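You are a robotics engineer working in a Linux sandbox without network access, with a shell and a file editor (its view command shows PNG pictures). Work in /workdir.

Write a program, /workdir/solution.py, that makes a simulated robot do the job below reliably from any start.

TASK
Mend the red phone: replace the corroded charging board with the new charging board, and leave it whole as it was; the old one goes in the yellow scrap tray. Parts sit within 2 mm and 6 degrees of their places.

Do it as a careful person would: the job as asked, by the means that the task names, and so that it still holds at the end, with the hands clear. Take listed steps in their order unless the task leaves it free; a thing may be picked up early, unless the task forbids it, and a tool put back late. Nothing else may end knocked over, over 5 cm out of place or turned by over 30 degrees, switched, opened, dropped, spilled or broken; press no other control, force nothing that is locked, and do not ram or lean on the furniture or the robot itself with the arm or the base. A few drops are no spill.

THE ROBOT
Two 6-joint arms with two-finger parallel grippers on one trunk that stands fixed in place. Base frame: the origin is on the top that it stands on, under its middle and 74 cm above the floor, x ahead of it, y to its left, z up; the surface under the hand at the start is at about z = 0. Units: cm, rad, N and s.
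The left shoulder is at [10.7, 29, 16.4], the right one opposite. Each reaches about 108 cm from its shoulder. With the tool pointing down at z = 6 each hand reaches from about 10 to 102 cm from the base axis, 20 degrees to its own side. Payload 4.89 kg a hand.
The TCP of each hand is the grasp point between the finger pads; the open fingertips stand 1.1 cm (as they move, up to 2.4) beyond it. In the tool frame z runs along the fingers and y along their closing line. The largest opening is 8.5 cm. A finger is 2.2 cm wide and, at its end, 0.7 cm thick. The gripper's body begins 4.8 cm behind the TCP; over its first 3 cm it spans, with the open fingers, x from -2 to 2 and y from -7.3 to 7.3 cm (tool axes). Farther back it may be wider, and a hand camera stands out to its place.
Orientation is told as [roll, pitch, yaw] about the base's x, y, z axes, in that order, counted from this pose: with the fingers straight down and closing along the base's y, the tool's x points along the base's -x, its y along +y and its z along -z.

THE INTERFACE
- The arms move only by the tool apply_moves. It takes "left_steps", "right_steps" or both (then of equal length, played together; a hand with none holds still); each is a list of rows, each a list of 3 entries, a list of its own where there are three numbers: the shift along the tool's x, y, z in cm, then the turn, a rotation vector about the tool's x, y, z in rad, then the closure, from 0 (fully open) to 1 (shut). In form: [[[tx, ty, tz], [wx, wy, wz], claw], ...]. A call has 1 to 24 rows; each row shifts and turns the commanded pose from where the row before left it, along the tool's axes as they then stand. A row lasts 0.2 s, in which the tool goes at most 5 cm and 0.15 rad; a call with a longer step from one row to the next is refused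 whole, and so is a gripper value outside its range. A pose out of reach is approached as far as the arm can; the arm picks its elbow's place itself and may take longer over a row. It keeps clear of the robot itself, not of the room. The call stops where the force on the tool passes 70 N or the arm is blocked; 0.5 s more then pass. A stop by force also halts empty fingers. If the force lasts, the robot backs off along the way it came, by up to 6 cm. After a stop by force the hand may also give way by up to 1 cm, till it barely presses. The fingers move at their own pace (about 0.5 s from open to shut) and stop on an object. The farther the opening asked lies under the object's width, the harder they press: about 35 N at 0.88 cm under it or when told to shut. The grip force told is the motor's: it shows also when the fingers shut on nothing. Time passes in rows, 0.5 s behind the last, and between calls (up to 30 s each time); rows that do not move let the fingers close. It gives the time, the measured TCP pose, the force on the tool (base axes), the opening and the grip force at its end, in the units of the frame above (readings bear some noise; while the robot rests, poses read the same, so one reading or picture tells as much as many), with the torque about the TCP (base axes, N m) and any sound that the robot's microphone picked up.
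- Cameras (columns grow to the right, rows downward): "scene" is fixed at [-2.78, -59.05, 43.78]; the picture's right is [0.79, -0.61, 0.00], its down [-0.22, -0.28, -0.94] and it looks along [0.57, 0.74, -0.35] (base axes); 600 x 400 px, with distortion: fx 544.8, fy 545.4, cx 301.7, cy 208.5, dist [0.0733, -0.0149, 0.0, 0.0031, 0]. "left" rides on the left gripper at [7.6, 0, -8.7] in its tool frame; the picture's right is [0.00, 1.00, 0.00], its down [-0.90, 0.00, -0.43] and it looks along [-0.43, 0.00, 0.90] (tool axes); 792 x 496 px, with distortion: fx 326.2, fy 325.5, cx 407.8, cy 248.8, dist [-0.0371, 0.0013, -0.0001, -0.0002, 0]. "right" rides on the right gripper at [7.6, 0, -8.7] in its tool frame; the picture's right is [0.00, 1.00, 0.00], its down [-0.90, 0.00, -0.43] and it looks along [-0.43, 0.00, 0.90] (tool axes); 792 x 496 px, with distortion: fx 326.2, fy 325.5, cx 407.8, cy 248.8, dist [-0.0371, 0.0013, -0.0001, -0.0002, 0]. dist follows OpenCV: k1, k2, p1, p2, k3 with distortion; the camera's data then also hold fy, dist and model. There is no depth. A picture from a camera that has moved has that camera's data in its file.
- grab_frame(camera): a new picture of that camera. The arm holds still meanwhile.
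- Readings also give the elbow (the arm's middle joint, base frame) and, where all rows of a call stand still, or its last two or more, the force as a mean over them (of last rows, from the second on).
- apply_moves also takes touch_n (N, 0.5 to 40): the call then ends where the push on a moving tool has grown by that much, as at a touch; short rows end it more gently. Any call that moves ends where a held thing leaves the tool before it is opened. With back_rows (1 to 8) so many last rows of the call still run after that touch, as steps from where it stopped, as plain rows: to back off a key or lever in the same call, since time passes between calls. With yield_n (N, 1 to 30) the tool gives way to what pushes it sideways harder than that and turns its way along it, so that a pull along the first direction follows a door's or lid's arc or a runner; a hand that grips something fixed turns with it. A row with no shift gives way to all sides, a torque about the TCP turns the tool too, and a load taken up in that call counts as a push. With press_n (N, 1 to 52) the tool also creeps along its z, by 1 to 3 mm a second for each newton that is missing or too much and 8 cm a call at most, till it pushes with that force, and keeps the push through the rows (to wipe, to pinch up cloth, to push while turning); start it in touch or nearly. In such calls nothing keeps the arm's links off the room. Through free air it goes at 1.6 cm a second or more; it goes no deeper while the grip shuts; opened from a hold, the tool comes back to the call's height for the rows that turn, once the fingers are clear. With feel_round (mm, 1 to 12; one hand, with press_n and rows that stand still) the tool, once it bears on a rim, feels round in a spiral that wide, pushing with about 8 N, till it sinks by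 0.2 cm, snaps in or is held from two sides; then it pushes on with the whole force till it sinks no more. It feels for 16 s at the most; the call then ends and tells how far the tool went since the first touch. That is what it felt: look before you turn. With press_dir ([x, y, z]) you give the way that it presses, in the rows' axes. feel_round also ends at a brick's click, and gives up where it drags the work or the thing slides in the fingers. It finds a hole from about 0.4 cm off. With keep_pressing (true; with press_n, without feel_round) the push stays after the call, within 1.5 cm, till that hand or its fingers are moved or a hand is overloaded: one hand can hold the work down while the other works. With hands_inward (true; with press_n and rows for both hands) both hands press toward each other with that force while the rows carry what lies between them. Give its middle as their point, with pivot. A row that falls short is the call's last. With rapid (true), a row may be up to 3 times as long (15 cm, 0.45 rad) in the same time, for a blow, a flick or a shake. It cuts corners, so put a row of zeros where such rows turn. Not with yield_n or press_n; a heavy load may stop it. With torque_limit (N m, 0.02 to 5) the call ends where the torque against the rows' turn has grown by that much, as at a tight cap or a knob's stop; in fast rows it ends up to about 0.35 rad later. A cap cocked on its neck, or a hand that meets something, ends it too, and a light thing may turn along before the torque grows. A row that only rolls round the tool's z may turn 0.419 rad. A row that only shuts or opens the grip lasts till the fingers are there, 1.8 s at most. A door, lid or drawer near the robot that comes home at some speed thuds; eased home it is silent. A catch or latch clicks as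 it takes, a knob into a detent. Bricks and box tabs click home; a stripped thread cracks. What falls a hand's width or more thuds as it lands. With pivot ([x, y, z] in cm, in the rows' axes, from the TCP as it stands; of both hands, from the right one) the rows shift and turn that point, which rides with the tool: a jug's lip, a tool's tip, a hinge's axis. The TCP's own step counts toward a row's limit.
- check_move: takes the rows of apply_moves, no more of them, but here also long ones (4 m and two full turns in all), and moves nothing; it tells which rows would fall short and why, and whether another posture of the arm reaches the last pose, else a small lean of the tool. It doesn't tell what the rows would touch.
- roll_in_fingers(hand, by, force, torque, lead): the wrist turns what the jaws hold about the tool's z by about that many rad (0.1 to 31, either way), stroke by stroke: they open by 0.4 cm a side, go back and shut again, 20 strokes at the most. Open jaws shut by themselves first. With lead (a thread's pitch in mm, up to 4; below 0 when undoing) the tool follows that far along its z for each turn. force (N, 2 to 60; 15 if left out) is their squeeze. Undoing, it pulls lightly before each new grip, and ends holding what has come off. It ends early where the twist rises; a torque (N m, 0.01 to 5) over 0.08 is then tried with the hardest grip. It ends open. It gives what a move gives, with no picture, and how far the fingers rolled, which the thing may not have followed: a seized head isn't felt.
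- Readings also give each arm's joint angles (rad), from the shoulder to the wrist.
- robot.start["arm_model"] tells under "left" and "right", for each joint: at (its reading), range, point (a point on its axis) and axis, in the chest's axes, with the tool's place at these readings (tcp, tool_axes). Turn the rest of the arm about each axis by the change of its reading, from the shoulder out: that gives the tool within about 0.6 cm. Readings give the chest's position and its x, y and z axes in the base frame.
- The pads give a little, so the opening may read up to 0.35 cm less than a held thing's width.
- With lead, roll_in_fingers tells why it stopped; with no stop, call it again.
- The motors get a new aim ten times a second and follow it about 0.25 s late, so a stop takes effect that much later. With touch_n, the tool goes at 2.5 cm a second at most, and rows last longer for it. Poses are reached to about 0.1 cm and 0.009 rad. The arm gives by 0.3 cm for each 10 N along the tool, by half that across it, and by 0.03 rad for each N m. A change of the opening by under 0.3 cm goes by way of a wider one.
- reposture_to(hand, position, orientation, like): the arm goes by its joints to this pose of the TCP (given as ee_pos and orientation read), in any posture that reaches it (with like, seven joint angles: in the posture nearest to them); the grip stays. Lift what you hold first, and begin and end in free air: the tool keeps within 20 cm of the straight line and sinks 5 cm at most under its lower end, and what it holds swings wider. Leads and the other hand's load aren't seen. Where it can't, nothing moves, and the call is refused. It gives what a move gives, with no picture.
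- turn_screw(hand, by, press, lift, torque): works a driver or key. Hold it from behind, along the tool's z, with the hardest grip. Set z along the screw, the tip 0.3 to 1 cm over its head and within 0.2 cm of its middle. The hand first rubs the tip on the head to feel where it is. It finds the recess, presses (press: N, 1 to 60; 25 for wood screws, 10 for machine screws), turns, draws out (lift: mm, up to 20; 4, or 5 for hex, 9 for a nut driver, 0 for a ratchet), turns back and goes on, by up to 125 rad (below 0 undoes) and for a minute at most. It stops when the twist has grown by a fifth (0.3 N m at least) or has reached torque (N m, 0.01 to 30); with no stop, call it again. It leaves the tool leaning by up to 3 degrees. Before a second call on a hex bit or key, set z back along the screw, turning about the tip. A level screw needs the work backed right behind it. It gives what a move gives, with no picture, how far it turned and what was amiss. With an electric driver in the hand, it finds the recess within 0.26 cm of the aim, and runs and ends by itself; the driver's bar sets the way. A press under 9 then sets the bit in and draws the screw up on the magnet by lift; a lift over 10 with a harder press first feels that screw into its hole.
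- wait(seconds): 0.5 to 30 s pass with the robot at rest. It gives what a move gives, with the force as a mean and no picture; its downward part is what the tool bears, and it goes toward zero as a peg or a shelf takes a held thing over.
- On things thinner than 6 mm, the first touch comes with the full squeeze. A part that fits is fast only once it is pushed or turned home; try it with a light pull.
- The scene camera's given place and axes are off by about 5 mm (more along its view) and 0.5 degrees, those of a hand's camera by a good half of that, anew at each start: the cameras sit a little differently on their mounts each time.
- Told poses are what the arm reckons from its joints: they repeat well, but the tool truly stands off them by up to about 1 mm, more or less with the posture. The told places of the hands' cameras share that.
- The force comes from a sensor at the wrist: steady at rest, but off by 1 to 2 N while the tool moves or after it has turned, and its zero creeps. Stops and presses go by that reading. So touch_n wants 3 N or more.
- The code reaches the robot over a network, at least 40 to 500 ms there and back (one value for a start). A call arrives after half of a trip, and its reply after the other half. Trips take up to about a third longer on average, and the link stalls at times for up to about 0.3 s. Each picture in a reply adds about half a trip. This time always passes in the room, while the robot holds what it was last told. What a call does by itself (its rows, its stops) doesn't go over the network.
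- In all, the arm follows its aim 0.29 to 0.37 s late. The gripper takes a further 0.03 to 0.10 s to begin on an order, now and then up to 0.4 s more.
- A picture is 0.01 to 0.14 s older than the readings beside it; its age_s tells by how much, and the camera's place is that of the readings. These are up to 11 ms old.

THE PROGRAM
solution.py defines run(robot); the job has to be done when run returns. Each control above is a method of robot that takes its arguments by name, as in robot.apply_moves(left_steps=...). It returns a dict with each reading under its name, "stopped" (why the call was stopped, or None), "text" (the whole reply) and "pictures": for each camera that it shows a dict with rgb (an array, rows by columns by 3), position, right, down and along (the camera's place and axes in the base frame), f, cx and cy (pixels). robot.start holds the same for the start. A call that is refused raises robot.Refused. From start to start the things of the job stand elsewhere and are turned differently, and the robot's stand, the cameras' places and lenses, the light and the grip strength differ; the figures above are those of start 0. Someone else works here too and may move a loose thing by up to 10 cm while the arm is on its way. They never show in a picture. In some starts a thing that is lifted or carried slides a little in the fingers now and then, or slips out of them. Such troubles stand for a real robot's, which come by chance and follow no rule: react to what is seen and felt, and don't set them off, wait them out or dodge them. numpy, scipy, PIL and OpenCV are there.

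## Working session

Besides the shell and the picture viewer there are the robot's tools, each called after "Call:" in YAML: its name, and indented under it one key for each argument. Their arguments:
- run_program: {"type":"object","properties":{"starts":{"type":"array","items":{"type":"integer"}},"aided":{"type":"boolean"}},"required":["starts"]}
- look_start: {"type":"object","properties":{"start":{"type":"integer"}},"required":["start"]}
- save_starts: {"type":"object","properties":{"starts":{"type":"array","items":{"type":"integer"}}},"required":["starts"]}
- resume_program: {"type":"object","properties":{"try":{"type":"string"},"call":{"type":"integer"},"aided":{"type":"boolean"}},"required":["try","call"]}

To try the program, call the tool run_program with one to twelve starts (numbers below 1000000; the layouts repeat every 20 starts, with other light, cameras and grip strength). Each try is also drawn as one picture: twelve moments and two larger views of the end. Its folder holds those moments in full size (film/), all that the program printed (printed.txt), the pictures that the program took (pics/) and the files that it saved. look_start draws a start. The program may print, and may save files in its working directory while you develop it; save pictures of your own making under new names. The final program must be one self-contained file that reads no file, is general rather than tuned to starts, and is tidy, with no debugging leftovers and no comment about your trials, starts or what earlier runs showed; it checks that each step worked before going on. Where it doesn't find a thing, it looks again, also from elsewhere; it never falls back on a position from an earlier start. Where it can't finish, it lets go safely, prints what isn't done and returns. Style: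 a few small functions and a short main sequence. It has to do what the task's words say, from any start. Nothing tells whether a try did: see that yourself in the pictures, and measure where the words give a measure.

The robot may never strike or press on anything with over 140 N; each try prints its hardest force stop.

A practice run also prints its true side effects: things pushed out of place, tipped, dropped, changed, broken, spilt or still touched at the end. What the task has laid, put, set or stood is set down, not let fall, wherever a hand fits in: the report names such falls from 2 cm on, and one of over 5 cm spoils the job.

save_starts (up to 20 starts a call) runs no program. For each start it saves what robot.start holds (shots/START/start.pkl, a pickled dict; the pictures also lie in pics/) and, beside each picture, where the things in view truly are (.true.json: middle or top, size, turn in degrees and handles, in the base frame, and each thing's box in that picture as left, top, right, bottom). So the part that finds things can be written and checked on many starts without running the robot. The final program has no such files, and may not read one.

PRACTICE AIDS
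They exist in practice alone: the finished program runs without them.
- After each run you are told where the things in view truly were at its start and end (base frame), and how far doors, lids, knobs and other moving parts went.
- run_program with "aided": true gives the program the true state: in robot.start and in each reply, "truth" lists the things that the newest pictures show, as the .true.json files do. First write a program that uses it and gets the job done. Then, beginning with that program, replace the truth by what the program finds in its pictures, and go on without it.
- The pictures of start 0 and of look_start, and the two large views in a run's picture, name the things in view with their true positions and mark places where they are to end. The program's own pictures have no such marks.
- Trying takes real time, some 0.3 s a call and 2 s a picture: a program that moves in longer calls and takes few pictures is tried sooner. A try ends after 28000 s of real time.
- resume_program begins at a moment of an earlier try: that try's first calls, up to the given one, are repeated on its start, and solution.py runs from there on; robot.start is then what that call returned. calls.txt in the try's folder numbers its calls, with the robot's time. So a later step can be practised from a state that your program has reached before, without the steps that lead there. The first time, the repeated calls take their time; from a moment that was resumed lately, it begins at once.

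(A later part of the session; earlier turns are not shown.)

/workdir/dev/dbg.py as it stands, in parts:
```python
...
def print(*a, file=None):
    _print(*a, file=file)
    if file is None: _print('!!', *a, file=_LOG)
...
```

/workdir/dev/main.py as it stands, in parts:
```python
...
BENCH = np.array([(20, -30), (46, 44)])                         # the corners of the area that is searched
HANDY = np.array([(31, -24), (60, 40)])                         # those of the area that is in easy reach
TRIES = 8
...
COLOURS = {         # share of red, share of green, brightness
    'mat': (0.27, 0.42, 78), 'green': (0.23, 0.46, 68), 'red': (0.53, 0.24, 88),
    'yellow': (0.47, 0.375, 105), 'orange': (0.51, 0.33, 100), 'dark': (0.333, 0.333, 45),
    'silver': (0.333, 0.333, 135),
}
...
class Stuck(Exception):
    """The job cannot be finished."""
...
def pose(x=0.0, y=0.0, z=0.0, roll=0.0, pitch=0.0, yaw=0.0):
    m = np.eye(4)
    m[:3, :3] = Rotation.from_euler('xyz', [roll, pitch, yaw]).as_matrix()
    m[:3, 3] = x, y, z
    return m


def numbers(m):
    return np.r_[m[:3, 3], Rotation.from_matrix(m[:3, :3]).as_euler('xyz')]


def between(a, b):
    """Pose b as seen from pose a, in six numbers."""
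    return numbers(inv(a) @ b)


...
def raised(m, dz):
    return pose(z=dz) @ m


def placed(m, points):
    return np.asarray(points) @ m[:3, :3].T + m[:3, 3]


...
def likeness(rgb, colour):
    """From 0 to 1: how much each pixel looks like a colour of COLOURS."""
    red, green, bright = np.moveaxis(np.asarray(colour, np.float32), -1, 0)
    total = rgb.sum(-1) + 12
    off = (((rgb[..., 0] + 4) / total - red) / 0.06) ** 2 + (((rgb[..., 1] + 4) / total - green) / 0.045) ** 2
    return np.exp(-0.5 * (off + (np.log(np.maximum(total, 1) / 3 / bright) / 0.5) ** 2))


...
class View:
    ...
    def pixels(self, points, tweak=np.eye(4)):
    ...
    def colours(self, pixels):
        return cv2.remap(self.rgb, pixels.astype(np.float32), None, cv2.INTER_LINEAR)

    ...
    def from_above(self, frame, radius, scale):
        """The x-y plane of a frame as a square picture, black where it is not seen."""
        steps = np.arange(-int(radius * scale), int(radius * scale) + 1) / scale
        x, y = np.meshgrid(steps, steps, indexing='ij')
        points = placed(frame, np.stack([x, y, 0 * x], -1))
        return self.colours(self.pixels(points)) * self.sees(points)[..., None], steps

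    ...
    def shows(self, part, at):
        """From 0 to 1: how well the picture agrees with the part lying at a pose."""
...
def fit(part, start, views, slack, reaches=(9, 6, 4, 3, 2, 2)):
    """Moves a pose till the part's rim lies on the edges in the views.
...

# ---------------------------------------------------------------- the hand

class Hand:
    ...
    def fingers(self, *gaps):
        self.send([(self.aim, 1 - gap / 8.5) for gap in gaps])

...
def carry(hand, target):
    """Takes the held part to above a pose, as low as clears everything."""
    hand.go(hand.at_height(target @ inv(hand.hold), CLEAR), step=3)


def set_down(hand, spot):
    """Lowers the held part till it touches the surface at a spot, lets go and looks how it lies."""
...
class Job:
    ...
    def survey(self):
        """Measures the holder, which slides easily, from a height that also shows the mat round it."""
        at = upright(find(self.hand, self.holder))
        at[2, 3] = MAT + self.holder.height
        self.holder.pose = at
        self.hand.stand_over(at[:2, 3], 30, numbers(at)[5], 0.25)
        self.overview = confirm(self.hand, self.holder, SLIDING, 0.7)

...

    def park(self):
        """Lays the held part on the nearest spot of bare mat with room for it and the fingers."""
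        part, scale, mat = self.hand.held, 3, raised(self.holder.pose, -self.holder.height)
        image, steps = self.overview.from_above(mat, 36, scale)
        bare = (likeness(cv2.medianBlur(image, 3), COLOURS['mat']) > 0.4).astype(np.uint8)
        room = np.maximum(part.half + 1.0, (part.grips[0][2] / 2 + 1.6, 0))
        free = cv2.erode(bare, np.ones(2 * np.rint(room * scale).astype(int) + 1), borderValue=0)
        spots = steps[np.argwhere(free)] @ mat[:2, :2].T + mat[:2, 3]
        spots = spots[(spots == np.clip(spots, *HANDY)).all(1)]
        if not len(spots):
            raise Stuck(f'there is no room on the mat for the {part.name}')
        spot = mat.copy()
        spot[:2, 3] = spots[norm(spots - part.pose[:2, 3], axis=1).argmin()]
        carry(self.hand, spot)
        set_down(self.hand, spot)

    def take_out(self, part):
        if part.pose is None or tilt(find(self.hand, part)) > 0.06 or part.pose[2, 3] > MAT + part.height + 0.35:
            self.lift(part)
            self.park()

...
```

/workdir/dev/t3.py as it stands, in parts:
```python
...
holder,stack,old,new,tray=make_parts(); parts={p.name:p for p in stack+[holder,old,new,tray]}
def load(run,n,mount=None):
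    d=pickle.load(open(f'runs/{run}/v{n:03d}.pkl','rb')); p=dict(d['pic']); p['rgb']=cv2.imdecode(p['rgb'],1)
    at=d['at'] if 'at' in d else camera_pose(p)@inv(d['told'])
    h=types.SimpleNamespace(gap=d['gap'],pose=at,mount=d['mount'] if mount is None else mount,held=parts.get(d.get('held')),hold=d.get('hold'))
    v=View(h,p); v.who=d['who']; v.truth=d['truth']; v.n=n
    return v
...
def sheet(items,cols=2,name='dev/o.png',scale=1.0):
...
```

Call:
run_program:
  starts: [1]
  aided: true

```text
start 1: the program ran to its end; ended at 152 s after 119 calls; force stops 0; side effects: none; picture: runs/019_start1/film.png
truly, at the start (base frame, cm): new charging board middle [22.8, -14.5, 1.7], turned -90.0 degrees; red back shell middle [33.8, 8.5, 3.9], turned -90.0 degrees; fix scrap top [35.2, -13.8, 1.2], turned -175.0 degrees; phone repair leaflet middle [59.6, 9.2, 13.3], turned -91.0 degrees; yellow scrap tray middle [35.2, -13.8, 1.9], turned -175.0 degrees; clamped phone middle [33.8, 8.5, 2.3], turned -90.0 degrees; green repair board middle [31.8, 8.5, 0.8], turned -90.0 degrees
truly, at the end (base frame, cm): new charging board middle [22.8, -14.5, 1.7], turned -90.0 degrees; brown flex strip middle [33.8, 8.8, 3.3], turned -90.0 degrees; black speaker module middle [33.8, 14.5, 3.6], turned -90.0 degrees; silver connector cover middle [43.7, 3.8, 1.1], turned -90.0 degrees; grey charging coil middle [42.8, 34.8, 1.3], turned -90.0 degrees; red back shell middle [33.7, 29.8, 2.3], turned -90.0 degrees; fix scrap top [35.2, -13.8, 1.2], turned -175.0 degrees; clamped phone middle [33.8, 8.5, 2.3], turned -90.0 degrees; green repair board middle [31.8, 8.5, 0.8], turned -90.0 degrees; phone repair leaflet middle [59.6, 9.2, 13.3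], turned -91.0 degrees; yellow scrap tray middle [35.2, -13.8, 1.9], turned -175.0 degrees
Stopped: there is no room on the mat for the speaker. Not done:
  take out (speaker)
  take out (flex strip)
  scrap (corroded board)
  put in (new board)
  put in (flex strip)
  put in (speaker)
  put in (connector cover)
  put in (coil)
  put in (back shell)
  check tray (corroded board)
END t 152.3
```

```bash
cd /workdir; grep -E "FIT|PLACE|==|!!" runs/019_start1/log.txt | cut -c1-220 | tail -32; cat > dev/t7.py <<'EOF'
import sys; sys.path.insert(0,'dev')
from t3 import *
run,n=sys.argv[1],int(sys.argv[2])
v=load(run,n); d=pickle.load(open(f'runs/{run}/f{n:03d}.pkl','rb'))
mat=raised(d['at'],-1.0)
image,steps=v.from_above(mat,36,3)
bare=(likeness(cv2.medianBlur(image,3),COLOURS['mat'])>0.4).astype(np.uint8)
im=(255*np.clip(image/255,0,1)**.66).astype(np.uint8)[:,:,::-1]
o=np.hstack([im,np.dstack([bare*255]*3)])[::-1]
cv2.imwrite('dev/o.png',cv2.resize(o,None,fx=3,fy=3,interpolation=cv2.INTER_NEAREST))
EOF
python3 dev/t7.py 019_start1 $(grep "FIT.*holder" runs/019_start1/log.txt | tail -1 | sed 's/ FIT v\([0-9]*\).*/\1/')
```

```text
 FIT v15 back shell take_out/pick/confirm [33.803  8.515  4.094  0.001 -0.001  0.   ] [0.73] hand [-0.01  -0.338 -3.687  0.003] TRUE [33.8, 8.5, 3.9] -90.0 0 0.1s
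 FIT v16 back shell take_out/pick/confirm [33.788  8.521  4.093  0.002 -0.     0.002] [0.67] hand [-0.027 -0.343 -2.618  0.004] TRUE [33.8, 8.5, 3.9] -90.0 0 0.1s
 FIT v17 back shell take_out/park/set_down/confirm [33.734 29.809  2.431  0.001 -0.001 -0.002] [0.79] hand [ 0.005 -0.329 -5.87   0.003] TRUE [33.7, 29.8, 2.3] -90.0 0 0.1s
PLACE back shell [ 0.044  0.     2.313  0.    -0.     0.001]
== take_out coil t=75.6
 FIT v18 phone holder take_out/survey/confirm [33.756  8.535  1.78   0.     0.     0.   ] [0.94] hand [  0.166  -0.164 -20.1     0.003] TRUE [33.8, 8.5, 2.3] -90.0 0 0.1s
 FIT v19 coil take_out/pick/confirm [33.816  8.921  3.753  0.002 -0.     0.   ] [0.8] hand [ 0.093  0.01  -3.097  0.005] TRUE [33.8, 8.9, 3.3] -90.0 0 0.1s
 FIT v20 coil take_out/pick/confirm [33.831  8.937  3.745  0.003  0.     0.001] [0.74] hand [ 0.034  0.041 -1.234  0.006] TRUE [33.8, 8.9, 3.3] -90.0 0 0.1s
 FIT v21 coil take_out/park/set_down/confirm [42.745 34.871  1.723 -0.001 -0.     0.001] [0.76] hand [ 0.019  0.123 -5.966  0.011] TRUE [42.8, 34.8, 1.3] -90.0 0 0.1s
PLACE coil [0.075 0.402 1.965 0.    0.    0.001]
== take_out connector cover t=102.8
 FIT v22 phone holder take_out/survey/confirm [33.722  8.501  1.78   0.     0.     0.001] [0.95] hand [  0.223  -0.237 -20.193   0.009] TRUE [33.8, 8.5, 2.3] -90.0 0 0.1s
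 FIT v23 connector cover take_out/pick/confirm [33.813  3.815  3.868  0.001 -0.    -0.003] [0.9] hand [ 0.14  -0.111 -3.443  0.008] TRUE [33.8, 3.8, 3.6] -90.0 0 0.1s
 FIT v24 connector cover take_out/pick/confirm [33.821  3.816  3.852  0.001  0.    -0.001] [0.91] hand [ 0.021 -0.197 -1.658 -0.001] TRUE [33.8, 3.8, 3.6] -90.0 0 0.1s
 FIT v25 connector cover take_out/park/set_down/confirm [43.734  3.847  1.44   0.    -0.    -0.001] [0.65] hand [-0.009 -0.206 -6.539 -0.002] TRUE [43.7, 3.8, 1.1] -90.0 0 0.1s
PLACE connector cover [ 0.094 -4.686  2.072  0.     0.    -0.002]
== take_out speaker t=129.1
 FIT v26 phone holder take_out/survey/confirm [33.775  8.542  1.78   0.     0.     0.001] [0.94] hand [  0.124  -0.1   -20.06   -0.002] TRUE [33.8, 8.5, 2.3] -90.0 0 0.1s
 FIT v27 speaker take_out/pick/confirm [33.806 14.598  3.823  0.    -0.    -0.   ] [0.86] hand [ 0.04  -0.018 -3.027 -0.002] TRUE [33.8, 14.5, 3.6] -90.0 0 0.1s
 FIT v28 speaker take_out/pick/confirm [33.796 14.577  3.827  0.001  0.     0.003] [0.66] hand [ 0.012 -0.056 -1.423 -0.001] TRUE [33.8, 14.5, 3.6] -90.0 0 0.1s
!! Stopped: there is no room on the mat for the speaker. Not done:
!!   take out (speaker)
!!   take out (flex strip)
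!!   scrap (corroded board)
!!   put in (new board)
!!   put in (flex strip)
!!   put in (speaker)
!!   put in (connector cover)
!!   put in (coil)
!!   put in (back shell)
!!   check tray (corroded board)
!! END t 152.3
```

View /workdir/dev/o.png

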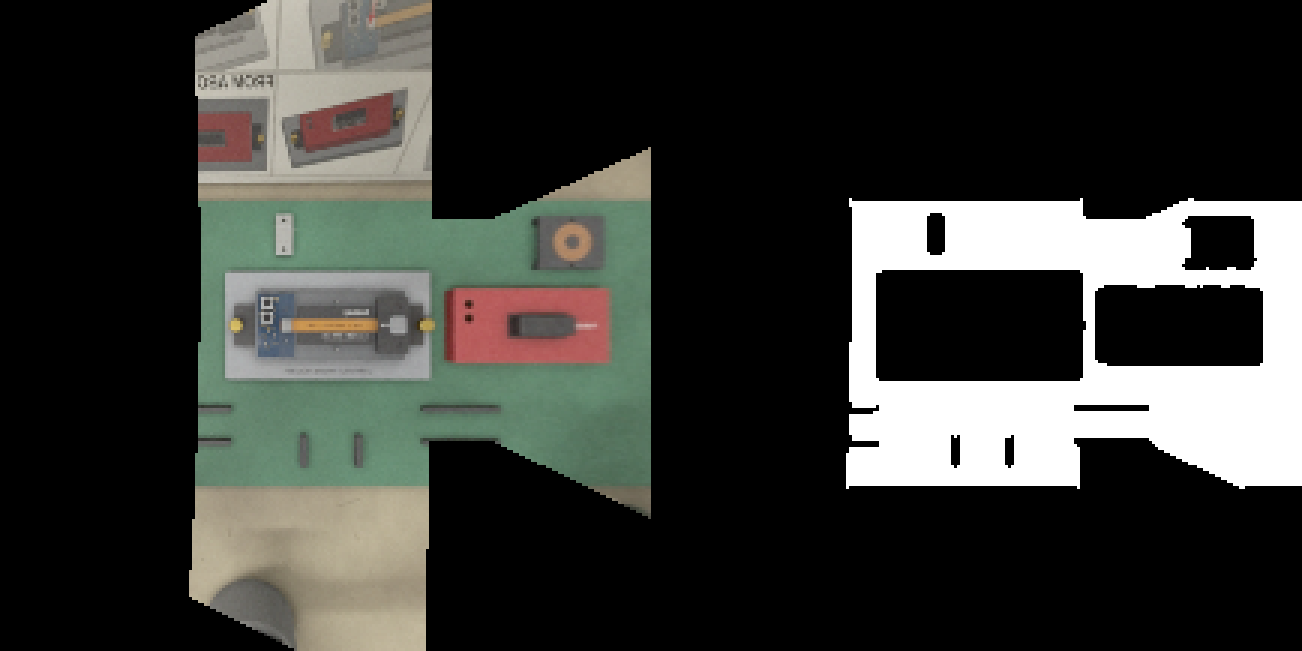

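```bash
cd /workdir; python3 - <<'EOF'
s=open('dev/main.py').read()
def rep(a,b):
    global s
    assert s.count(a)==1,(a,s.count(a)); s=s.replace(a,b)
i=s.index("    def park(self):"); j=s.index("    def take_out(self")
s=s[:i]+'''    def park(self):
        """Lays the held part on the nearest free spot of the mat."""
        part, spot = self.hand.held, raised(self.holder.pose, -self.holder.height)
        spots = free_spots(self.overview, spot, part)
        if not len(spots):
            raise Stuck(f'there is no room on the mat for the {part.name}')
        spot[:2, 3] = spots[norm(spots - part.pose[:2, 3], axis=1).argmin()]
        carry(self.hand, spot)
        set_down(self.hand, spot)

'''+s[j:]
rep('''# ---------------------------------------------------------------- the hand
''','''def free_spots(view, frame, part, scale=3):
    """Points in easy reach where a part, turned like a frame on the mat, has room for itself and the fingers."""
    image, steps = view.from_above(frame, 40, scale)
    bare = (likeness(cv2.medianBlur(image, 3), COLOURS['mat']) > 0.4).astype(np.uint8)
    off_mat = cv2.fillConvexPoly(np.ones_like(bare), cv2.convexHull(cv2.findNonZero(bare)), 0)

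    def room(area, half):
        return cv2.erode(area, np.ones(2 * np.rint(half * scale).astype(int) + 1), borderValue=0)

    elbow_room = np.maximum(part.half + 1.2, (part.grips[0][2] / 2 + 1.6, 0))
    free = room(bare, part.half + 0.3) & room(bare | cv2.dilate(off_mat, np.ones((3, 3))), elbow_room)
    spots = steps[np.argwhere(free)] @ frame[:2, :2].T + frame[:2, 3]
    return spots[(spots == np.clip(spots, *HANDY)).all(1)]


# ---------------------------------------------------------------- the hand
''')
rep("(60, 40)])","(60, 42)])")
rep("30, numbers(at)[5], 0.25)","30, numbers(at)[5], 0.45)")
open('dev/main.py','w').write(s)
EOF
cat > dev/t7.py <<'EOF'
import sys; sys.path.insert(0,'dev')
from t3 import *
run,n=sys.argv[1],int(sys.argv[2])
v=load(run,n); d=pickle.load(open(f'runs/{run}/f{n:03d}.pkl','rb'))
mat=raised(d['at'],-1.0)
for p in stack:
    sp=free_spots(v,mat,p); print(p.name,len(sp), sp[norm(sp-(d['at']@p.place)[:2,3],axis=1).argmin()]-mat[:2,3] if len(sp) else None)
EOF
for n in 14 18 22 26; do echo v$n; python3 dev/t7.py 019_start1 $n; done; cat dev/main.py dev/dbg.py > solution.py
```

```text
v14
back shell 860 [-0.026 21.667]
coil 1864 [10.666  0.346]
connector cover 2596 [10.006 -4.655]
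speaker 2121 [-0.018 15.   ]
flex strip 2528 [8.666 0.344]
v18
back shell 0 None
coil 173 [10.667  0.338]
connector cover 645 [10.002 -4.662]
speaker 222 [10.664  6.005]
flex strip 1169 [8.667 0.337]
v22
back shell 0 None
coil 52 [10.666  0.344]
connector cover 357 [10.004 -4.657]
speaker 63 [10.661  6.01 ]
flex strip 622 [8.666 0.342]
v26
back shell 0 None
coil 18 [10.665  1.345]
connector cover 257 [10.008 -7.656]
speaker 41 [10.66   6.011]
flex strip 178 [8.663 3.343]
```

Call:
run_program:
  starts: [1]
  aided: true

```text
start 1: the program ran to its end; ended at 445 s after 357 calls; force stops 0; side effects: none; picture: runs/020_start1/film.png
truly, at the start (base frame, cm): new charging board middle [22.8, -14.5, 1.7], turned -90.0 degrees; red back shell middle [33.8, 8.5, 3.9], turned -90.0 degrees; fix scrap top [35.2, -13.8, 1.2], turned -175.0 degrees; phone repair leaflet middle [59.6, 9.2, 13.3], turned -91.0 degrees; yellow scrap tray middle [35.2, -13.8, 1.9], turned -175.0 degrees; clamped phone middle [33.8, 8.5, 2.3], turned -90.0 degrees; green repair board middle [31.8, 8.5, 0.8], turned -90.0 degrees
truly, at the end (base frame, cm): red back shell middle [33.8, 8.4, 3.9], turned -90.0 degrees; corroded charging board middle [35.2, -13.7, 1.4], turned -85.0 degrees; fix scrap top [35.2, -13.8, 1.2], turned -175.0 degrees; yellow scrap tray middle [35.2, -13.8, 1.9], turned -175.0 degrees; clamped phone middle [33.8, 8.4, 2.3], turned -90.0 degrees; green repair board middle [31.8, 8.5, 0.8], turned -90.0 degrees; phone repair leaflet middle [59.6, 9.2, 13.3], turned -91.0 degrees
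END t 445.0
```

```bash
cd /workdir; grep -E "FIT|PLACE|==|!!|FEEL|snap|pop|press " runs/020_start1/log.txt | cut -c1-220 | sed -n '/take_out speaker/,$p'
```

```text
== take_out speaker t=128.5
 FIT v26 phone holder take_out/survey/confirm [33.784  8.582  1.78   0.    -0.    -0.001] [0.91] hand [  0.102   5.843 -20.003   0.003] TRUE [33.8, 8.5, 2.3] -90.0 0 0.1s
 FIT v27 speaker take_out/pick/confirm [33.796 14.602  3.803  0.    -0.    -0.   ] [0.83] hand [ 0.056  0.023 -2.967  0.004] TRUE [33.8, 14.5, 3.6] -90.0 0 0.1s
   FEEL from [-0.056 -0.011  0.87  -0.005  0.     0.005] to [-0.036  0.009 -0.22 ]
 FIT v28 speaker take_out/pick/confirm [33.813 14.581  3.824  0.001  0.     0.001] [0.65] hand [ 0.043 -0.004 -1.346  0.005] TRUE [33.8, 14.5, 3.6] -90.0 0 0.1s
  #117 144.8 take_out/pick/rise/go n=3 [33.7, 14.6, 6.42] [0.0, 0.004, 1.576] F [-0.2, -0.1, -0.4] gap 5.61 31.1 pop 
 FIT v29 speaker take_out/park/set_down/confirm [31.082 24.208  1.357 -0.     0.     0.001] [0.75] hand [-0.055  0.009 -6.313  0.005] TRUE [31.1, 24.2, 1.1] -90.0 0 0.1s
PLACE speaker [0.026 5.999 2.044 0.    0.    0.002]
== take_out flex strip t=153.4
 FIT v30 phone holder take_out/survey/confirm [33.792  8.527  1.78   0.     0.    -0.001] [0.9] hand [ -0.019   5.727 -20.072   0.005] TRUE [33.8, 8.5, 2.3] -90.0 0 0.1s
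 FIT v31 flex strip take_out/pick/confirm [33.809  8.812  3.608  0.     0.    -0.001] [0.95] hand [ 0.033 -4.797 -3.716  0.003] TRUE [33.8, 8.8, 3.3] -90.0 0 0.1s
   FEEL from [ 0.006  0.059  0.768 -0.003 -0.003  0.006] to [-0.004  0.018  0.068]
 FIT v32 flex strip take_out/pick/confirm [33.791  8.814  3.629  0.001  0.    -0.   ] [0.94] hand [-0.015 -4.857 -2.19   0.005] TRUE [33.8, 8.8, 3.3] -90.0 0 0.1s
  #139 171.8 take_out/pick/rise/go n=4 [33.82, 13.67, 7.46] [-0.002, 0.004, 1.567] F [0.2, 0.5, -1.0] gap 1.28 27.8 pop 
 FIT v33 flex strip take_out/park/set_down/confirm [42.398 -1.431  1.452  0.     0.    -0.001] [0.95] hand [ 0.051 -4.803 -6.897  0.004] TRUE [42.4, -1.5, 1.2] -90.0 0 0.1s
PLACE flex strip [-0.001  0.287  1.849  0.     0.     0.   ]
== scrap corroded board t=180.2
 FIT v34 phone holder scrap/survey/confirm [33.798  8.494  1.78   0.    -0.     0.   ] [0.9] hand [  0.019   5.754 -20.03   -0.   ] TRUE [33.8, 8.5, 2.3] -90.0 0 0.1s
 FIT v35 corroded board scrap/pick/confirm [33.801 14.594  3.199  0.001 -0.    -0.002] [0.78] hand [-0.062  0.043 -3.441  0.001] TRUE [33.8, 14.6, 3.0] -90.0 0 0.1s
   FEEL from [ 0.06  -0.042  0.637 -0.001  0.003 -0.005] to [0.059 0.088 0.006]
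 FIT v36 corroded board scrap/pick/confirm [33.8   14.603  3.185  0.002 -0.    -0.002] [0.67] hand [ 0.074  0.033 -1.765  0.002] TRUE [33.8, 14.6, 3.0] -90.0 0 0.1s
 FIT v37 scrap tray scrap/confirm [ 35.214 -13.733   2.818  -0.002  -0.      0.087] [0.64] hand [ 0.062  0.118 -3.733 -0.003] TRUE [35.2, -13.8, 1.9] -175.0 0 0.1s
 FIT v38 corroded board scrap/set_down/confirm [ 35.204 -13.677   1.53   -0.     -0.      0.088] [0.63] hand [ 0.055  0.054 -6.281 -0.   ] TRUE [35.2, -13.7, 1.4] -85.0 0 0.1s
PLACE corroded board [ 0.005  6.109  1.405  0.    -0.    -0.002]
== put_in new board t=207.9
 FIT v39 phone holder put_in/survey/confirm [33.791  8.589  1.78   0.     0.    -0.001] [0.93] hand [  0.17    5.838 -20.122  -0.002] TRUE [33.8, 8.5, 2.3] -90.0 0 0.1s
 FIT v40 new board put_in/pick/confirm [ 22.807 -14.472   1.854   0.001   0.     -0.   ] [0.76] hand [-0.023  0.059 -4.826 -0.001] TRUE [22.8, -14.5, 1.7] -90.0 0 0.1s
   FEEL from [ 0.043 -0.056  0.752 -0.001 -0.     0.004] to [ 0.053 -0.067  0.042]
 FIT v41 new board put_in/pick/confirm [ 22.808 -14.468   1.868   0.002   0.     -0.002] [0.68] hand [-0.042 -0.042 -1.772 -0.   ] TRUE [22.8, -14.5, 1.7] -90.0 0 0.1s
 FIT v42 new board put_in/lower_into/measure_hold [33.883 14.587  4.766  0.016  0.    -0.006] [0.73] hand [ 0.003 -0.037 -1.774  0.014] TRUE [33.9, 14.6, 4.6] -90.0 0 0.5s
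   FEEL from [ 0.059 -0.066  1.252 -0.003  0.002  0.002] to [ 0.028 -0.059  0.012]
  #188 236.3 put_in/lower_into/press n=4 [33.85, 14.65, 4.94] [0.002, 0.014, 1.574] F [-1.9, -2.8, 12.1] gap 5.19 32.3  
   FEEL from [ 0.015  0.012  0.543 -0.    -0.    -0.004] to [0.055 0.022 0.013]
  #194 245.7 put_in/press_home/press n=4 [33.88, 14.67, 5.61] [0.0, -0.002, 1.567] F [-2.2, -3.2, 14.5] gap 0.0 23.0  
 FIT v43 new board put_in/check_seat/confirm [33.858 14.64   3.15   0.016 -0.005 -0.   ] [0.8] hand [ 0.078  0.048 -4.1    0.018] TRUE [33.8, 14.6, 3.0] -90.0 0 0.2s
== put_in flex strip t=248.5
 FIT v44 phone holder put_in/survey/confirm [33.785  8.536  1.78   0.    -0.    -0.   ] [0.89] hand [  0.155   5.667 -20.113   0.003] TRUE [33.8, 8.5, 2.3] -90.0 0 0.1s
 FIT v45 flex strip put_in/pick/confirm [42.393 -1.47   1.515  0.     0.    -0.003] [0.95] hand [-0.026 -4.86  -5.615  0.   ] TRUE [42.4, -1.5, 1.2] -90.0 0 0.1s
   FEEL from [-0.018  0.     0.753 -0.    -0.005  0.001] to [-0.008 -0.09  -0.107]
 FIT v46 flex strip put_in/pick/confirm [42.391 -1.452  1.535  0.     0.    -0.003] [0.95] hand [ 0.009 -4.752 -2.095  0.   ] TRUE [42.4, -1.5, 1.2] -90.0 0 0.1s
 FIT v47 flex strip put_in/lower_into/measure_hold [33.78   8.799  5.272 -0.01  -0.003 -0.002] [0.93] hand [ 0.    -4.756 -2.052 -0.003] TRUE [33.8, 8.8, 4.9] -90.0 0 0.3s
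  #217 273.2 put_in/lower_into/feel_down n=10 [33.79, 13.57, 5.7] [-0.009, 0.0, 1.569] F [0.1, 0.4, 0.5] gap 1.28 29.4 snap stopped in row 10 (right hand): TOUCH
   FEEL from [-0.007 -0.031  0.594 -0.003 -0.003 -0.002] to [ 0.02  -0.003  0.004]
   FEEL from [ 0.007 -0.023  0.598  0.002  0.    -0.002] to [-0.003 -0.043  0.018]
  #223 282.3 put_in/press_home/press n=4 [33.79, 13.68, 6.02] [0.0, -0.002, 1.569] F [-1.8, -3.7, 14.2] gap 0.0 23.0  
   FEEL from [-0.004  0.017  0.508 -0.005  0.002  0.006] to [ 0.026  0.027 -0.002]
  #228 289.4 put_in/press_home/press n=4 [33.81, 3.96, 6.01] [0.0, 0.004, 1.577] F [-2.7, -2.4, 13.5] gap 0.0 23.1  
 FIT v48 flex strip put_in/check_seat/confirm [33.807  8.812  3.57   0.009  0.003 -0.002] [0.94] hand [ 0.036 -4.828 -4.08   0.009] TRUE [33.8, 8.8, 3.3] -90.0 0 0.1s
== put_in speaker t=291.9
 FIT v49 phone holder put_in/survey/confirm [33.778  8.507  1.78   0.     0.     0.   ] [0.84] hand [  0.129   5.697 -20.02    0.   ] TRUE [33.8, 8.5, 2.3] -90.0 0 0.1s
 FIT v50 speaker put_in/pick/confirm [31.084 24.219  1.367 -0.001  0.     0.003] [0.71] hand [-0.026  0.009 -5.123 -0.001] TRUE [31.1, 24.2, 1.1] -90.0 0 0.1s
   FEEL from [ 0.026 -0.021  0.845  0.001 -0.    -0.003] to [ 0.026 -0.02   0.065]
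 FIT v51 speaker put_in/pick/confirm [31.066 24.183  1.439  0.    -0.     0.005] [0.74] hand [-0.024 -0.017 -1.421  0.   ] TRUE [31.1, 24.2, 1.1] -90.0 0 0.1s
 FIT v52 speaker put_in/lower_into/measure_hold [33.866 14.604  4.882  0.03   0.001  0.001] [0.69] hand [-0.003  0.094 -1.608  0.03 ] TRUE [33.9, 14.5, 4.8] -90.0 0 0.3s
   FEEL from [ 0.058 -0.025  0.856  0.004 -0.004 -0.001] to [ 0.057 -0.001  0.366]
 FIT v53 speaker put_in/lower_into/measure_hold [33.85  14.422  5.202 -0.03  -0.004  0.005] [0.64] hand [ 0.002  0.014 -1.498 -0.002] TRUE [33.9, 14.4, 5.0] -90.0 2 0.3s
   FEEL from [ 0.014 -0.047  0.918 -0.002  0.001  0.003] to [ 0.033 -0.028  0.488]
 FIT v54 speaker put_in/lower_into/measure_hold [33.832 14.432  5.049  0.027  0.002  0.004] [0.68] hand [ 0.002  0.062 -1.551  0.027] TRUE [33.8, 14.3, 4.9] -90.0 0 0.3s
  #261 329.6 put_in/lower_into/feel_down n=12 [33.76, 14.62, 5.29] [0.002, 0.024, 1.579] F [-0.3, 0.3, -0.7] gap 5.61 31.6 snap stopped in row 11 (right hand): TOUCH
   FEEL from [-0.043 -0.01   0.894 -0.001  0.006  0.002] to [-0.036  0.027 -0.086]
 FIT v55 speaker put_in/check_seat/confirm [33.786 14.587  3.78   0.009 -0.001  0.008] [0.86] hand [-0.064  0.156 -4.199  0.016] TRUE [33.8, 14.5, 3.6] -89.0 0 0.1s
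== put_in connector cover t=333.5
 FIT v56 phone holder put_in/survey/confirm [33.747  8.525  1.78   0.    -0.     0.001] [0.93] hand [  0.066   5.817 -20.171   0.005] TRUE [33.8, 8.5, 2.3] -90.0 0 0.1s
 FIT v57 connector cover put_in/pick/confirm [33.711 -4.529  1.435  0.001 -0.    -0.003] [0.66] hand [ 0.001 -0.162 -5.375  0.006] TRUE [33.7, -4.5, 1.1] -90.0 0 0.1s
   FEEL from [ 0.018 -0.019  0.924 -0.006 -0.002  0.001] to [ 0.018 -0.02  -0.026]
 FIT v58 connector cover put_in/pick/confirm [33.731 -4.494  1.403  0.001 -0.     0.   ] [0.66] hand [-0.001 -0.143 -1.708  0.007] TRUE [33.7, -4.5, 1.1] -90.0 0 0.1s
 FIT v59 connector cover put_in/lower_into/measure_hold [33.81   3.904  5.084  0.01  -0.001 -0.012] [0.66] hand [-0.003 -0.133 -1.747  0.012] TRUE [33.8, 3.8, 4.9] -91.0 1 0.3s
  #284 357.9 put_in/lower_into/feel_down n=12 [33.8, 4.02, 5.55] [-0.002, 0.01, 1.56] F [-0.4, -0.6, 1.2] gap 4.4 31.0 snap stopped in row 11 (right hand): TOUCH
   FEEL from [ 0.043  0.004  0.938  0.002  0.    -0.003] to [ 0.01  -0.005 -0.022]
 FIT v60 connector cover put_in/check_seat/confirm [33.767  3.805  3.834  0.017 -0.007 -0.007] [0.91] hand [-0.04  -0.287 -4.097  0.019] TRUE [33.8, 3.8, 3.6] -90.0 0 0.1s
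== put_in coil t=361.9
 FIT v61 phone holder put_in/survey/confirm [33.743  8.52   1.78   0.     0.     0.002] [0.91] hand [ -0.007   5.79  -20.048   0.002] TRUE [33.8, 8.5, 2.3] -90.0 0 0.1s
 FIT v62 coil put_in/pick/confirm [44.433  8.805  1.751 -0.    -0.    -0.003] [0.76] hand [-0.046  0.024 -4.699  0.002] TRUE [44.4, 8.8, 1.3] -90.0 0 0.1s
   FEEL from [-0.003  0.004  1.067 -0.002 -0.002  0.001] to [ 0.027  0.035 -0.133]
 FIT v63 coil put_in/pick/confirm [44.441  8.833  1.731  0.    -0.001 -0.002] [0.78] hand [-0.012 -0.015 -1.179  0.002] TRUE [44.4, 8.8, 1.3] -90.0 0 0.1s
 FIT v64 coil put_in/lower_into/measure_hold [33.778  9.007  5.329  0.006  0.001 -0.001] [0.73] hand [ 0.005  0.01  -1.221  0.008] TRUE [33.8, 9.0, 4.9] -90.0 0 0.4s
  #310 389.8 put_in/lower_into/feel_down n=16 [33.76, 8.93, 4.91] [0.0, 0.007, 1.569] F [-0.1, 0.6, -1.0] gap 5.68 31.4 snap stopped in row 14 (right hand): TOUCH
   FEEL from [ 0.001 -0.046  1.294 -0.002  0.001 -0.003] to [-0.014 -0.006 -0.026]
 FIT v65 coil put_in/check_seat/confirm [33.765  8.89   3.711  0.005  0.002 -0.   ] [0.73] hand [-0.013  0.009 -4.109  0.012] TRUE [33.8, 8.9, 3.3] -90.0 0 0.1s
== put_in back shell t=393.1
 FIT v66 phone holder put_in/survey/confirm [33.756  8.442  1.78   0.    -0.     0.001] [0.88] hand [  0.075   5.733 -20.123   0.003] TRUE [33.8, 8.5, 2.3] -90.0 0 0.1s
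 FIT v67 back shell put_in/pick/confirm [39.861 29.861  2.439  0.002 -0.002 -0.001] [0.78] hand [ 0.007 -0.31  -4.702  0.004] TRUE [39.9, 29.8, 2.3] -90.0 0 0.1s
   FEEL from [-0.016 -0.024  0.357 -0.004 -0.001 -0.   ] to [ 0.003  0.005 -0.143]
 FIT v68 back shell put_in/pick/confirm [39.849 29.848  2.424  0.003 -0.003 -0.   ] [0.75] hand [-0.018 -0.397 -2.626  0.005] TRUE [39.9, 29.8, 2.3] -90.0 0 0.1s
 FIT v69 back shell put_in/lower_into/measure_hold [33.744  8.404  6.03  -0.    -0.01  -0.   ] [0.7] hand [-0.028 -0.397 -2.643  0.007] TRUE [33.8, 8.4, 5.9] -90.0 0 0.3s
  #333 419.2 put_in/lower_into/feel_down n=19 [33.77, 8.83, 6.71] [0.0, 0.004, 1.571] F [0.0, 0.9, -0.5] gap 2.0 30.3 snap stopped in row 18 (right hand): TOUCH
   FEEL from [-0.051 -0.041  1.614 -0.    -0.01  -0.001] to [-0.033 -0.02  -0.036]
 FIT v70 back shell put_in/check_seat/confirm [33.755  8.425  4.081  0.001 -0.001  0.   ] [0.81] hand [ 0.005 -0.383 -4.171  0.004] TRUE [33.8, 8.4, 3.9] -90.0 0 0.1s
== check_tray corroded board t=422.9
 FIT v71 scrap tray check_tray/scrap/in_tray/locate/sight [ 35.221 -14.024   2.966   0.079   0.011   0.096] [0.7] hand [  0.101   1.784 -17.067   0.083] TRUE [35.2, -13.8, 1.9] -175.0 0 0.3s
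 FIT v73 scrap tray check_tray/scrap/in_tray/locate/sight [ 35.215 -13.767   2.848  -0.001  -0.      0.091] [0.74, 0.8] hand [  0.044  -6.355 -10.548   0.003] TRUE [35.2, -13.8, 1.9] -175.0 0 0.7s
 FIT v74 corroded board check_tray/scrap/in_tray/locate/sight [ 35.229 -13.705   1.575  -0.012  -0.011   0.086] [0.61] hand [  0.109   2.039 -18.269  -0.009] TRUE [35.2, -13.7, 1.4] -85.0 0 0.3s
 FIT v76 corroded board check_tray/scrap/in_tray/locate/sight [ 35.236 -13.695   1.519  -0.017   0.001   0.087] [0.64, 0.63] hand [ 0.075 -6.748 -9.151 -0.014] TRUE [35.2, -13.7, 1.4] -85.0 0 0.7s
!! END t 445.0
```

View /workdir/runs/020_start1/film.png

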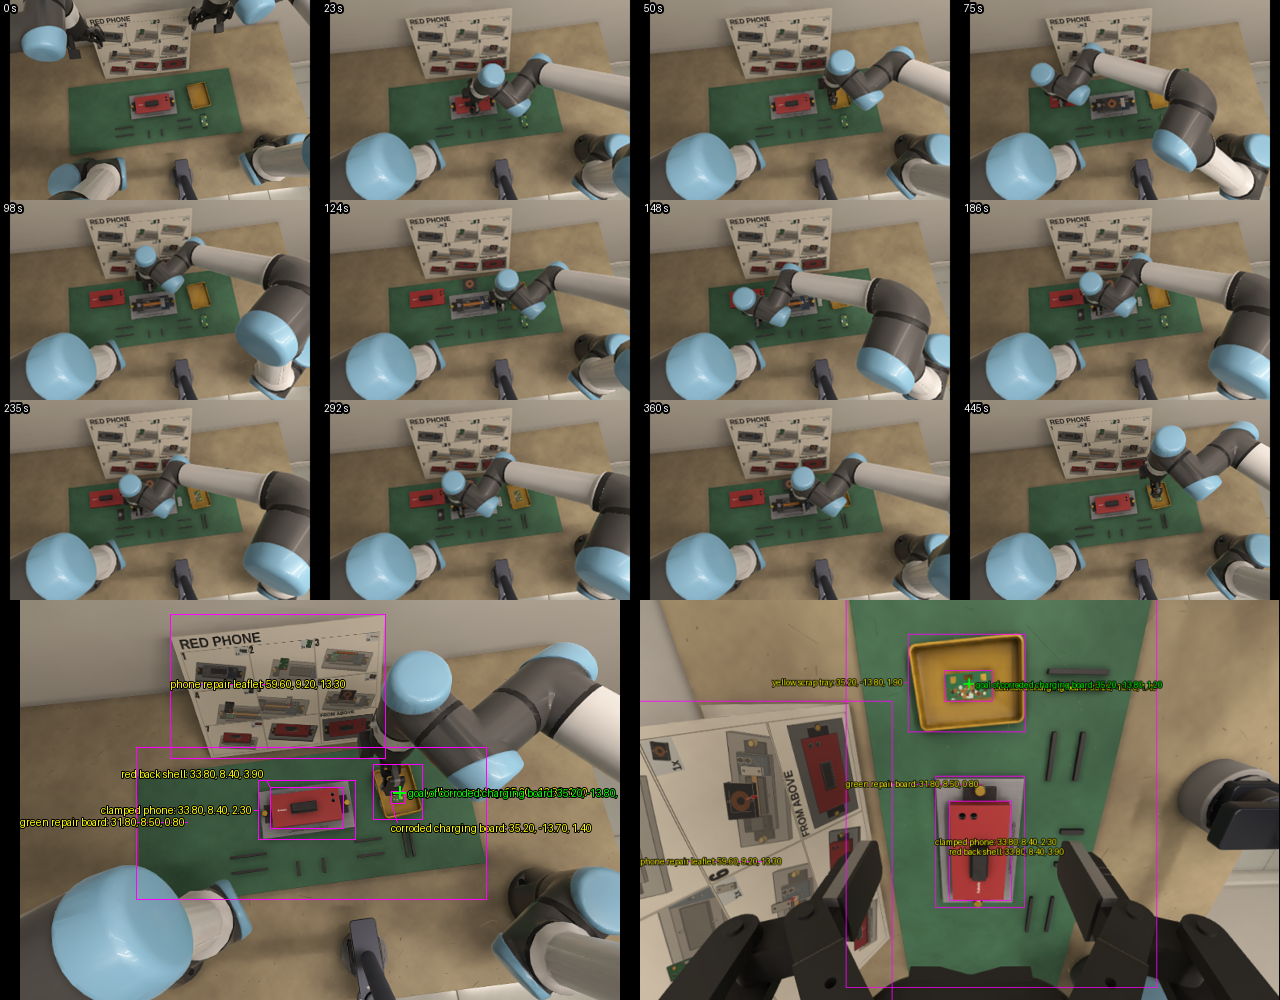

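```bash
cd /workdir; cat > dev/t8.py <<'EOF'
import sys; sys.path.insert(0,'dev')
from t3 import *
for run in sys.argv[1:]:
  for f in sorted(glob.glob(f'runs/{run}/f*.pkl')):
    d=pickle.load(open(f,'rb'))
    if 'measure_hold' not in d['who']: continue
    v=load(run,d['views'][-1]); p=parts[d['part']]; at0=v.at@v.hold
    a=fit(p,at0,[v],(0.05,0.03,0.03,0.004,0.004,0.01),(3,2,2))[0]
    print(v.n,p.name,'still %.2f'%v.shows(p,at0),'tight %.2f'%v.shows(p,a),between(at0,a),'free',*(('%.2f'%v.shows(p,d['at']),between(at0,d['at'])) if d['at'] is not None else ()))
EOF
python3 dev/t8.py 020_start1; python3 -c "
import sys; sys.path.insert(0,'dev')
from t3 import *
sheet([('020_start1',n) for n in (51,52,53,54)],2)"
```

```text
42 new board still 0.58 tight 0.70 [ 0.043  0.005  0.005  0.001  0.    -0.003] free 0.73 [ 0.045  0.005 -0.002  0.014 -0.    -0.004]
47 flex strip still 0.90 tight 0.92 [ 0.    -0.01   0.015  0.     0.     0.001] free 0.93 [ 0.    -0.008  0.053 -0.005  0.     0.001]
52 speaker still 0.67 tight 0.69 [ 0.029 -0.013 -0.013 -0.     0.    -0.002] free 0.69 [ 0.02   0.112 -0.187  0.03   0.002 -0.004]
53 speaker still 0.62 tight 0.62 [ 0.004  0.    -0.    -0.001  0.     0.001] free 0.64 [ 0.006 -0.077  0.112 -0.032  0.     0.003]
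54 speaker still 0.65 tight 0.65 [ 0.    -0.002  0.001  0.     0.    -0.   ] free 0.68 [-0.     0.048 -0.053  0.029  0.001 -0.   ]
59 connector cover still 0.65 tight 0.66 [-0.001 -0.003 -0.004  0.     0.    -0.002] free 0.66 [-0.002  0.014 -0.029  0.007  0.001 -0.004]
64 coil still 0.65 tight 0.73 [ 0.027  0.006 -0.004  0.     0.     0.001] free 0.73 [ 0.027  0.025 -0.032  0.006  0.002  0.001]
69 back shell still 0.68 tight 0.69 [-0.005  0.    -0.002  0.001 -0.001 -0.   ] free 0.70 [-0.01  -0.    -0.006  0.001 -0.005 -0.   ]
```

View /workdir/dev/o.png

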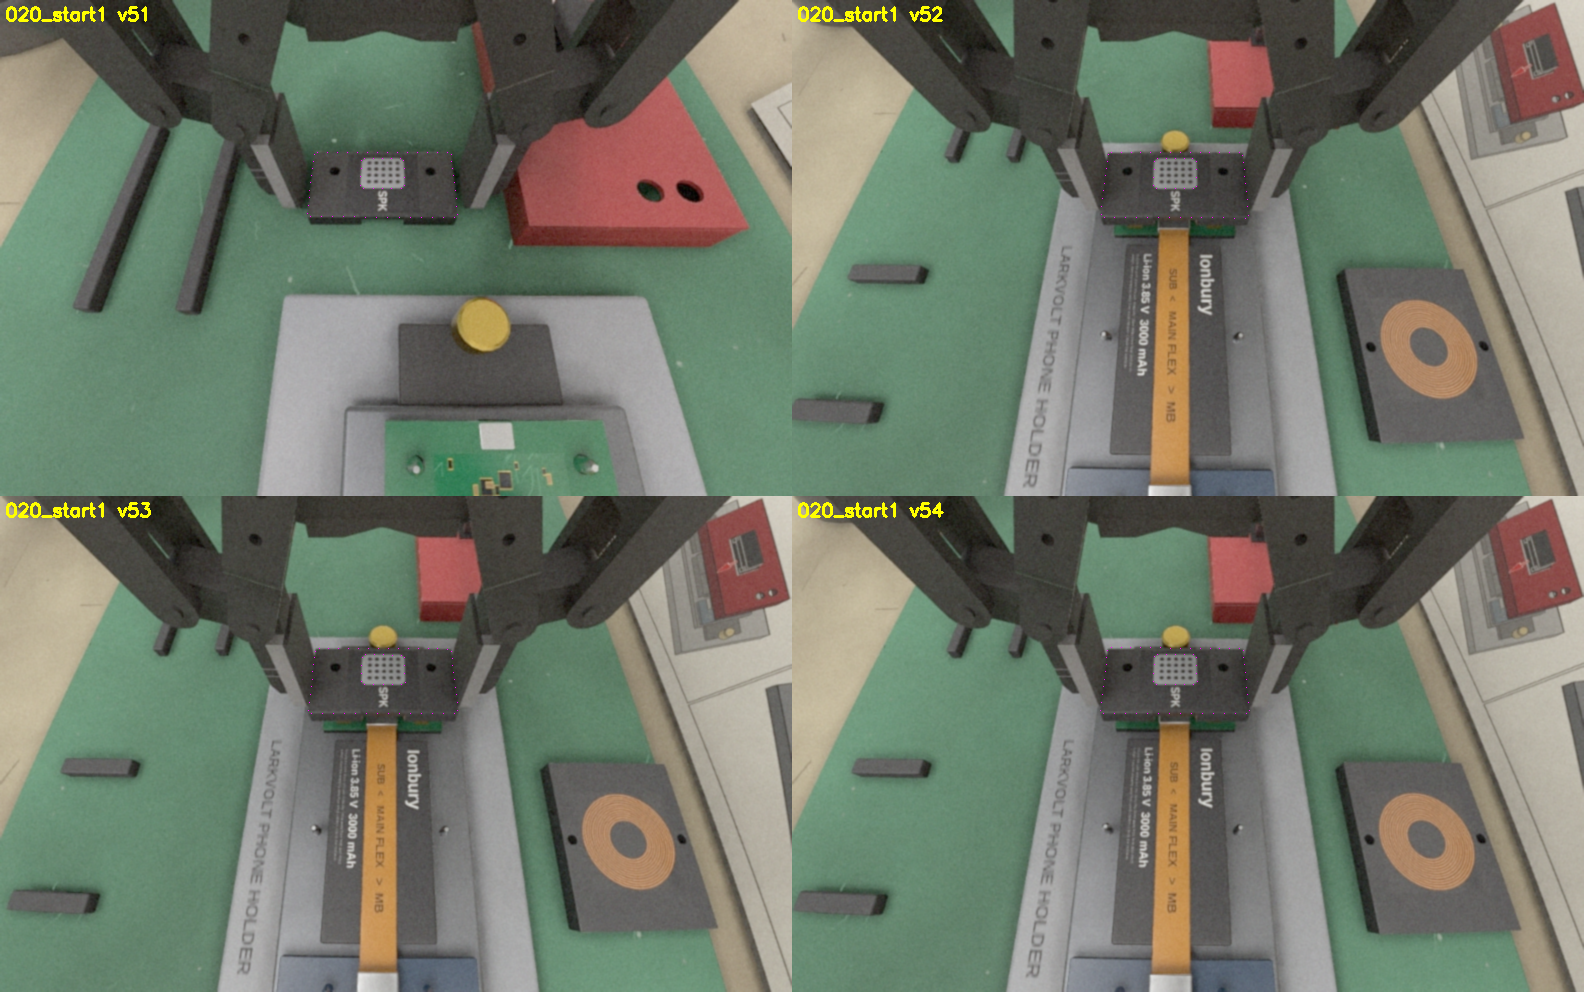

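```bash
cd /workdir; cat > dev/t9.py <<'EOF'
import sys; sys.path.insert(0,'dev')
from t3 import *
ims=[]
for run,n in [('020_start1',27),('020_start1',51),('020_start1',19),('020_start1',63)]:
    v=load(run,n); d=pickle.load(open(f'runs/{run}/f{n:03d}.pkl','rb'))
    st=np.arange(-4*50,4*50+1)/50; x,y=np.meshgrid(st,st)
    im=v.colours(v.pixels(placed(d['at'],np.stack([x,y,0*x],-1))))
    g=cv2.GaussianBlur(im.sum(-1),(0,0),5)
    for s in (1,-1):
        c=(1.9*s,0.55) if 'speak' in d['part'] else (2.35*s,0)
        m=(abs(x-c[0])<0.35)&(abs(y-c[1])<0.4); thr=(g[m].min()+np.percentile(g[m],80))/2; k=m&(g<thr)
        print(n,d['part'],x[k].mean().round(3),y[k].mean().round(3),'r',np.sqrt(k.sum()/np.pi)/50, im[k].mean(0))
    ims.append((255*np.clip(im/255,0,1)**.5).astype(np.uint8)[::-1,:,::-1])
cv2.imwrite('dev/o.png',np.hstack(ims))
EOF
python3 dev/t9.py
```

```text
27 speaker 1.937 0.67 r 0.1812445316531431 [22.653 20.878 19.447]
27 speaker -1.953 0.672 r 0.1964157789116634 [26.464 24.869 22.986]
51 speaker 1.891 0.554 r 0.19281751659604673 [8.08  7.541 6.378]
51 speaker -1.903 0.562 r 0.19446134443285723 [8.897 7.495 6.702]
19 coil 2.486 0.077 r 0.21019374919894773 [31.399 30.178 28.69 ]
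19 coil -2.498 0.105 r 0.19899183360445616 [29.984 29.25  27.666]
63 coil 2.467 -0.025 r 0.22623931952327284 [15.893 14.753 13.68 ]
63 coil -2.487 -0.02 r 0.24121991458915024 [15.118 14.365 13.446]
```

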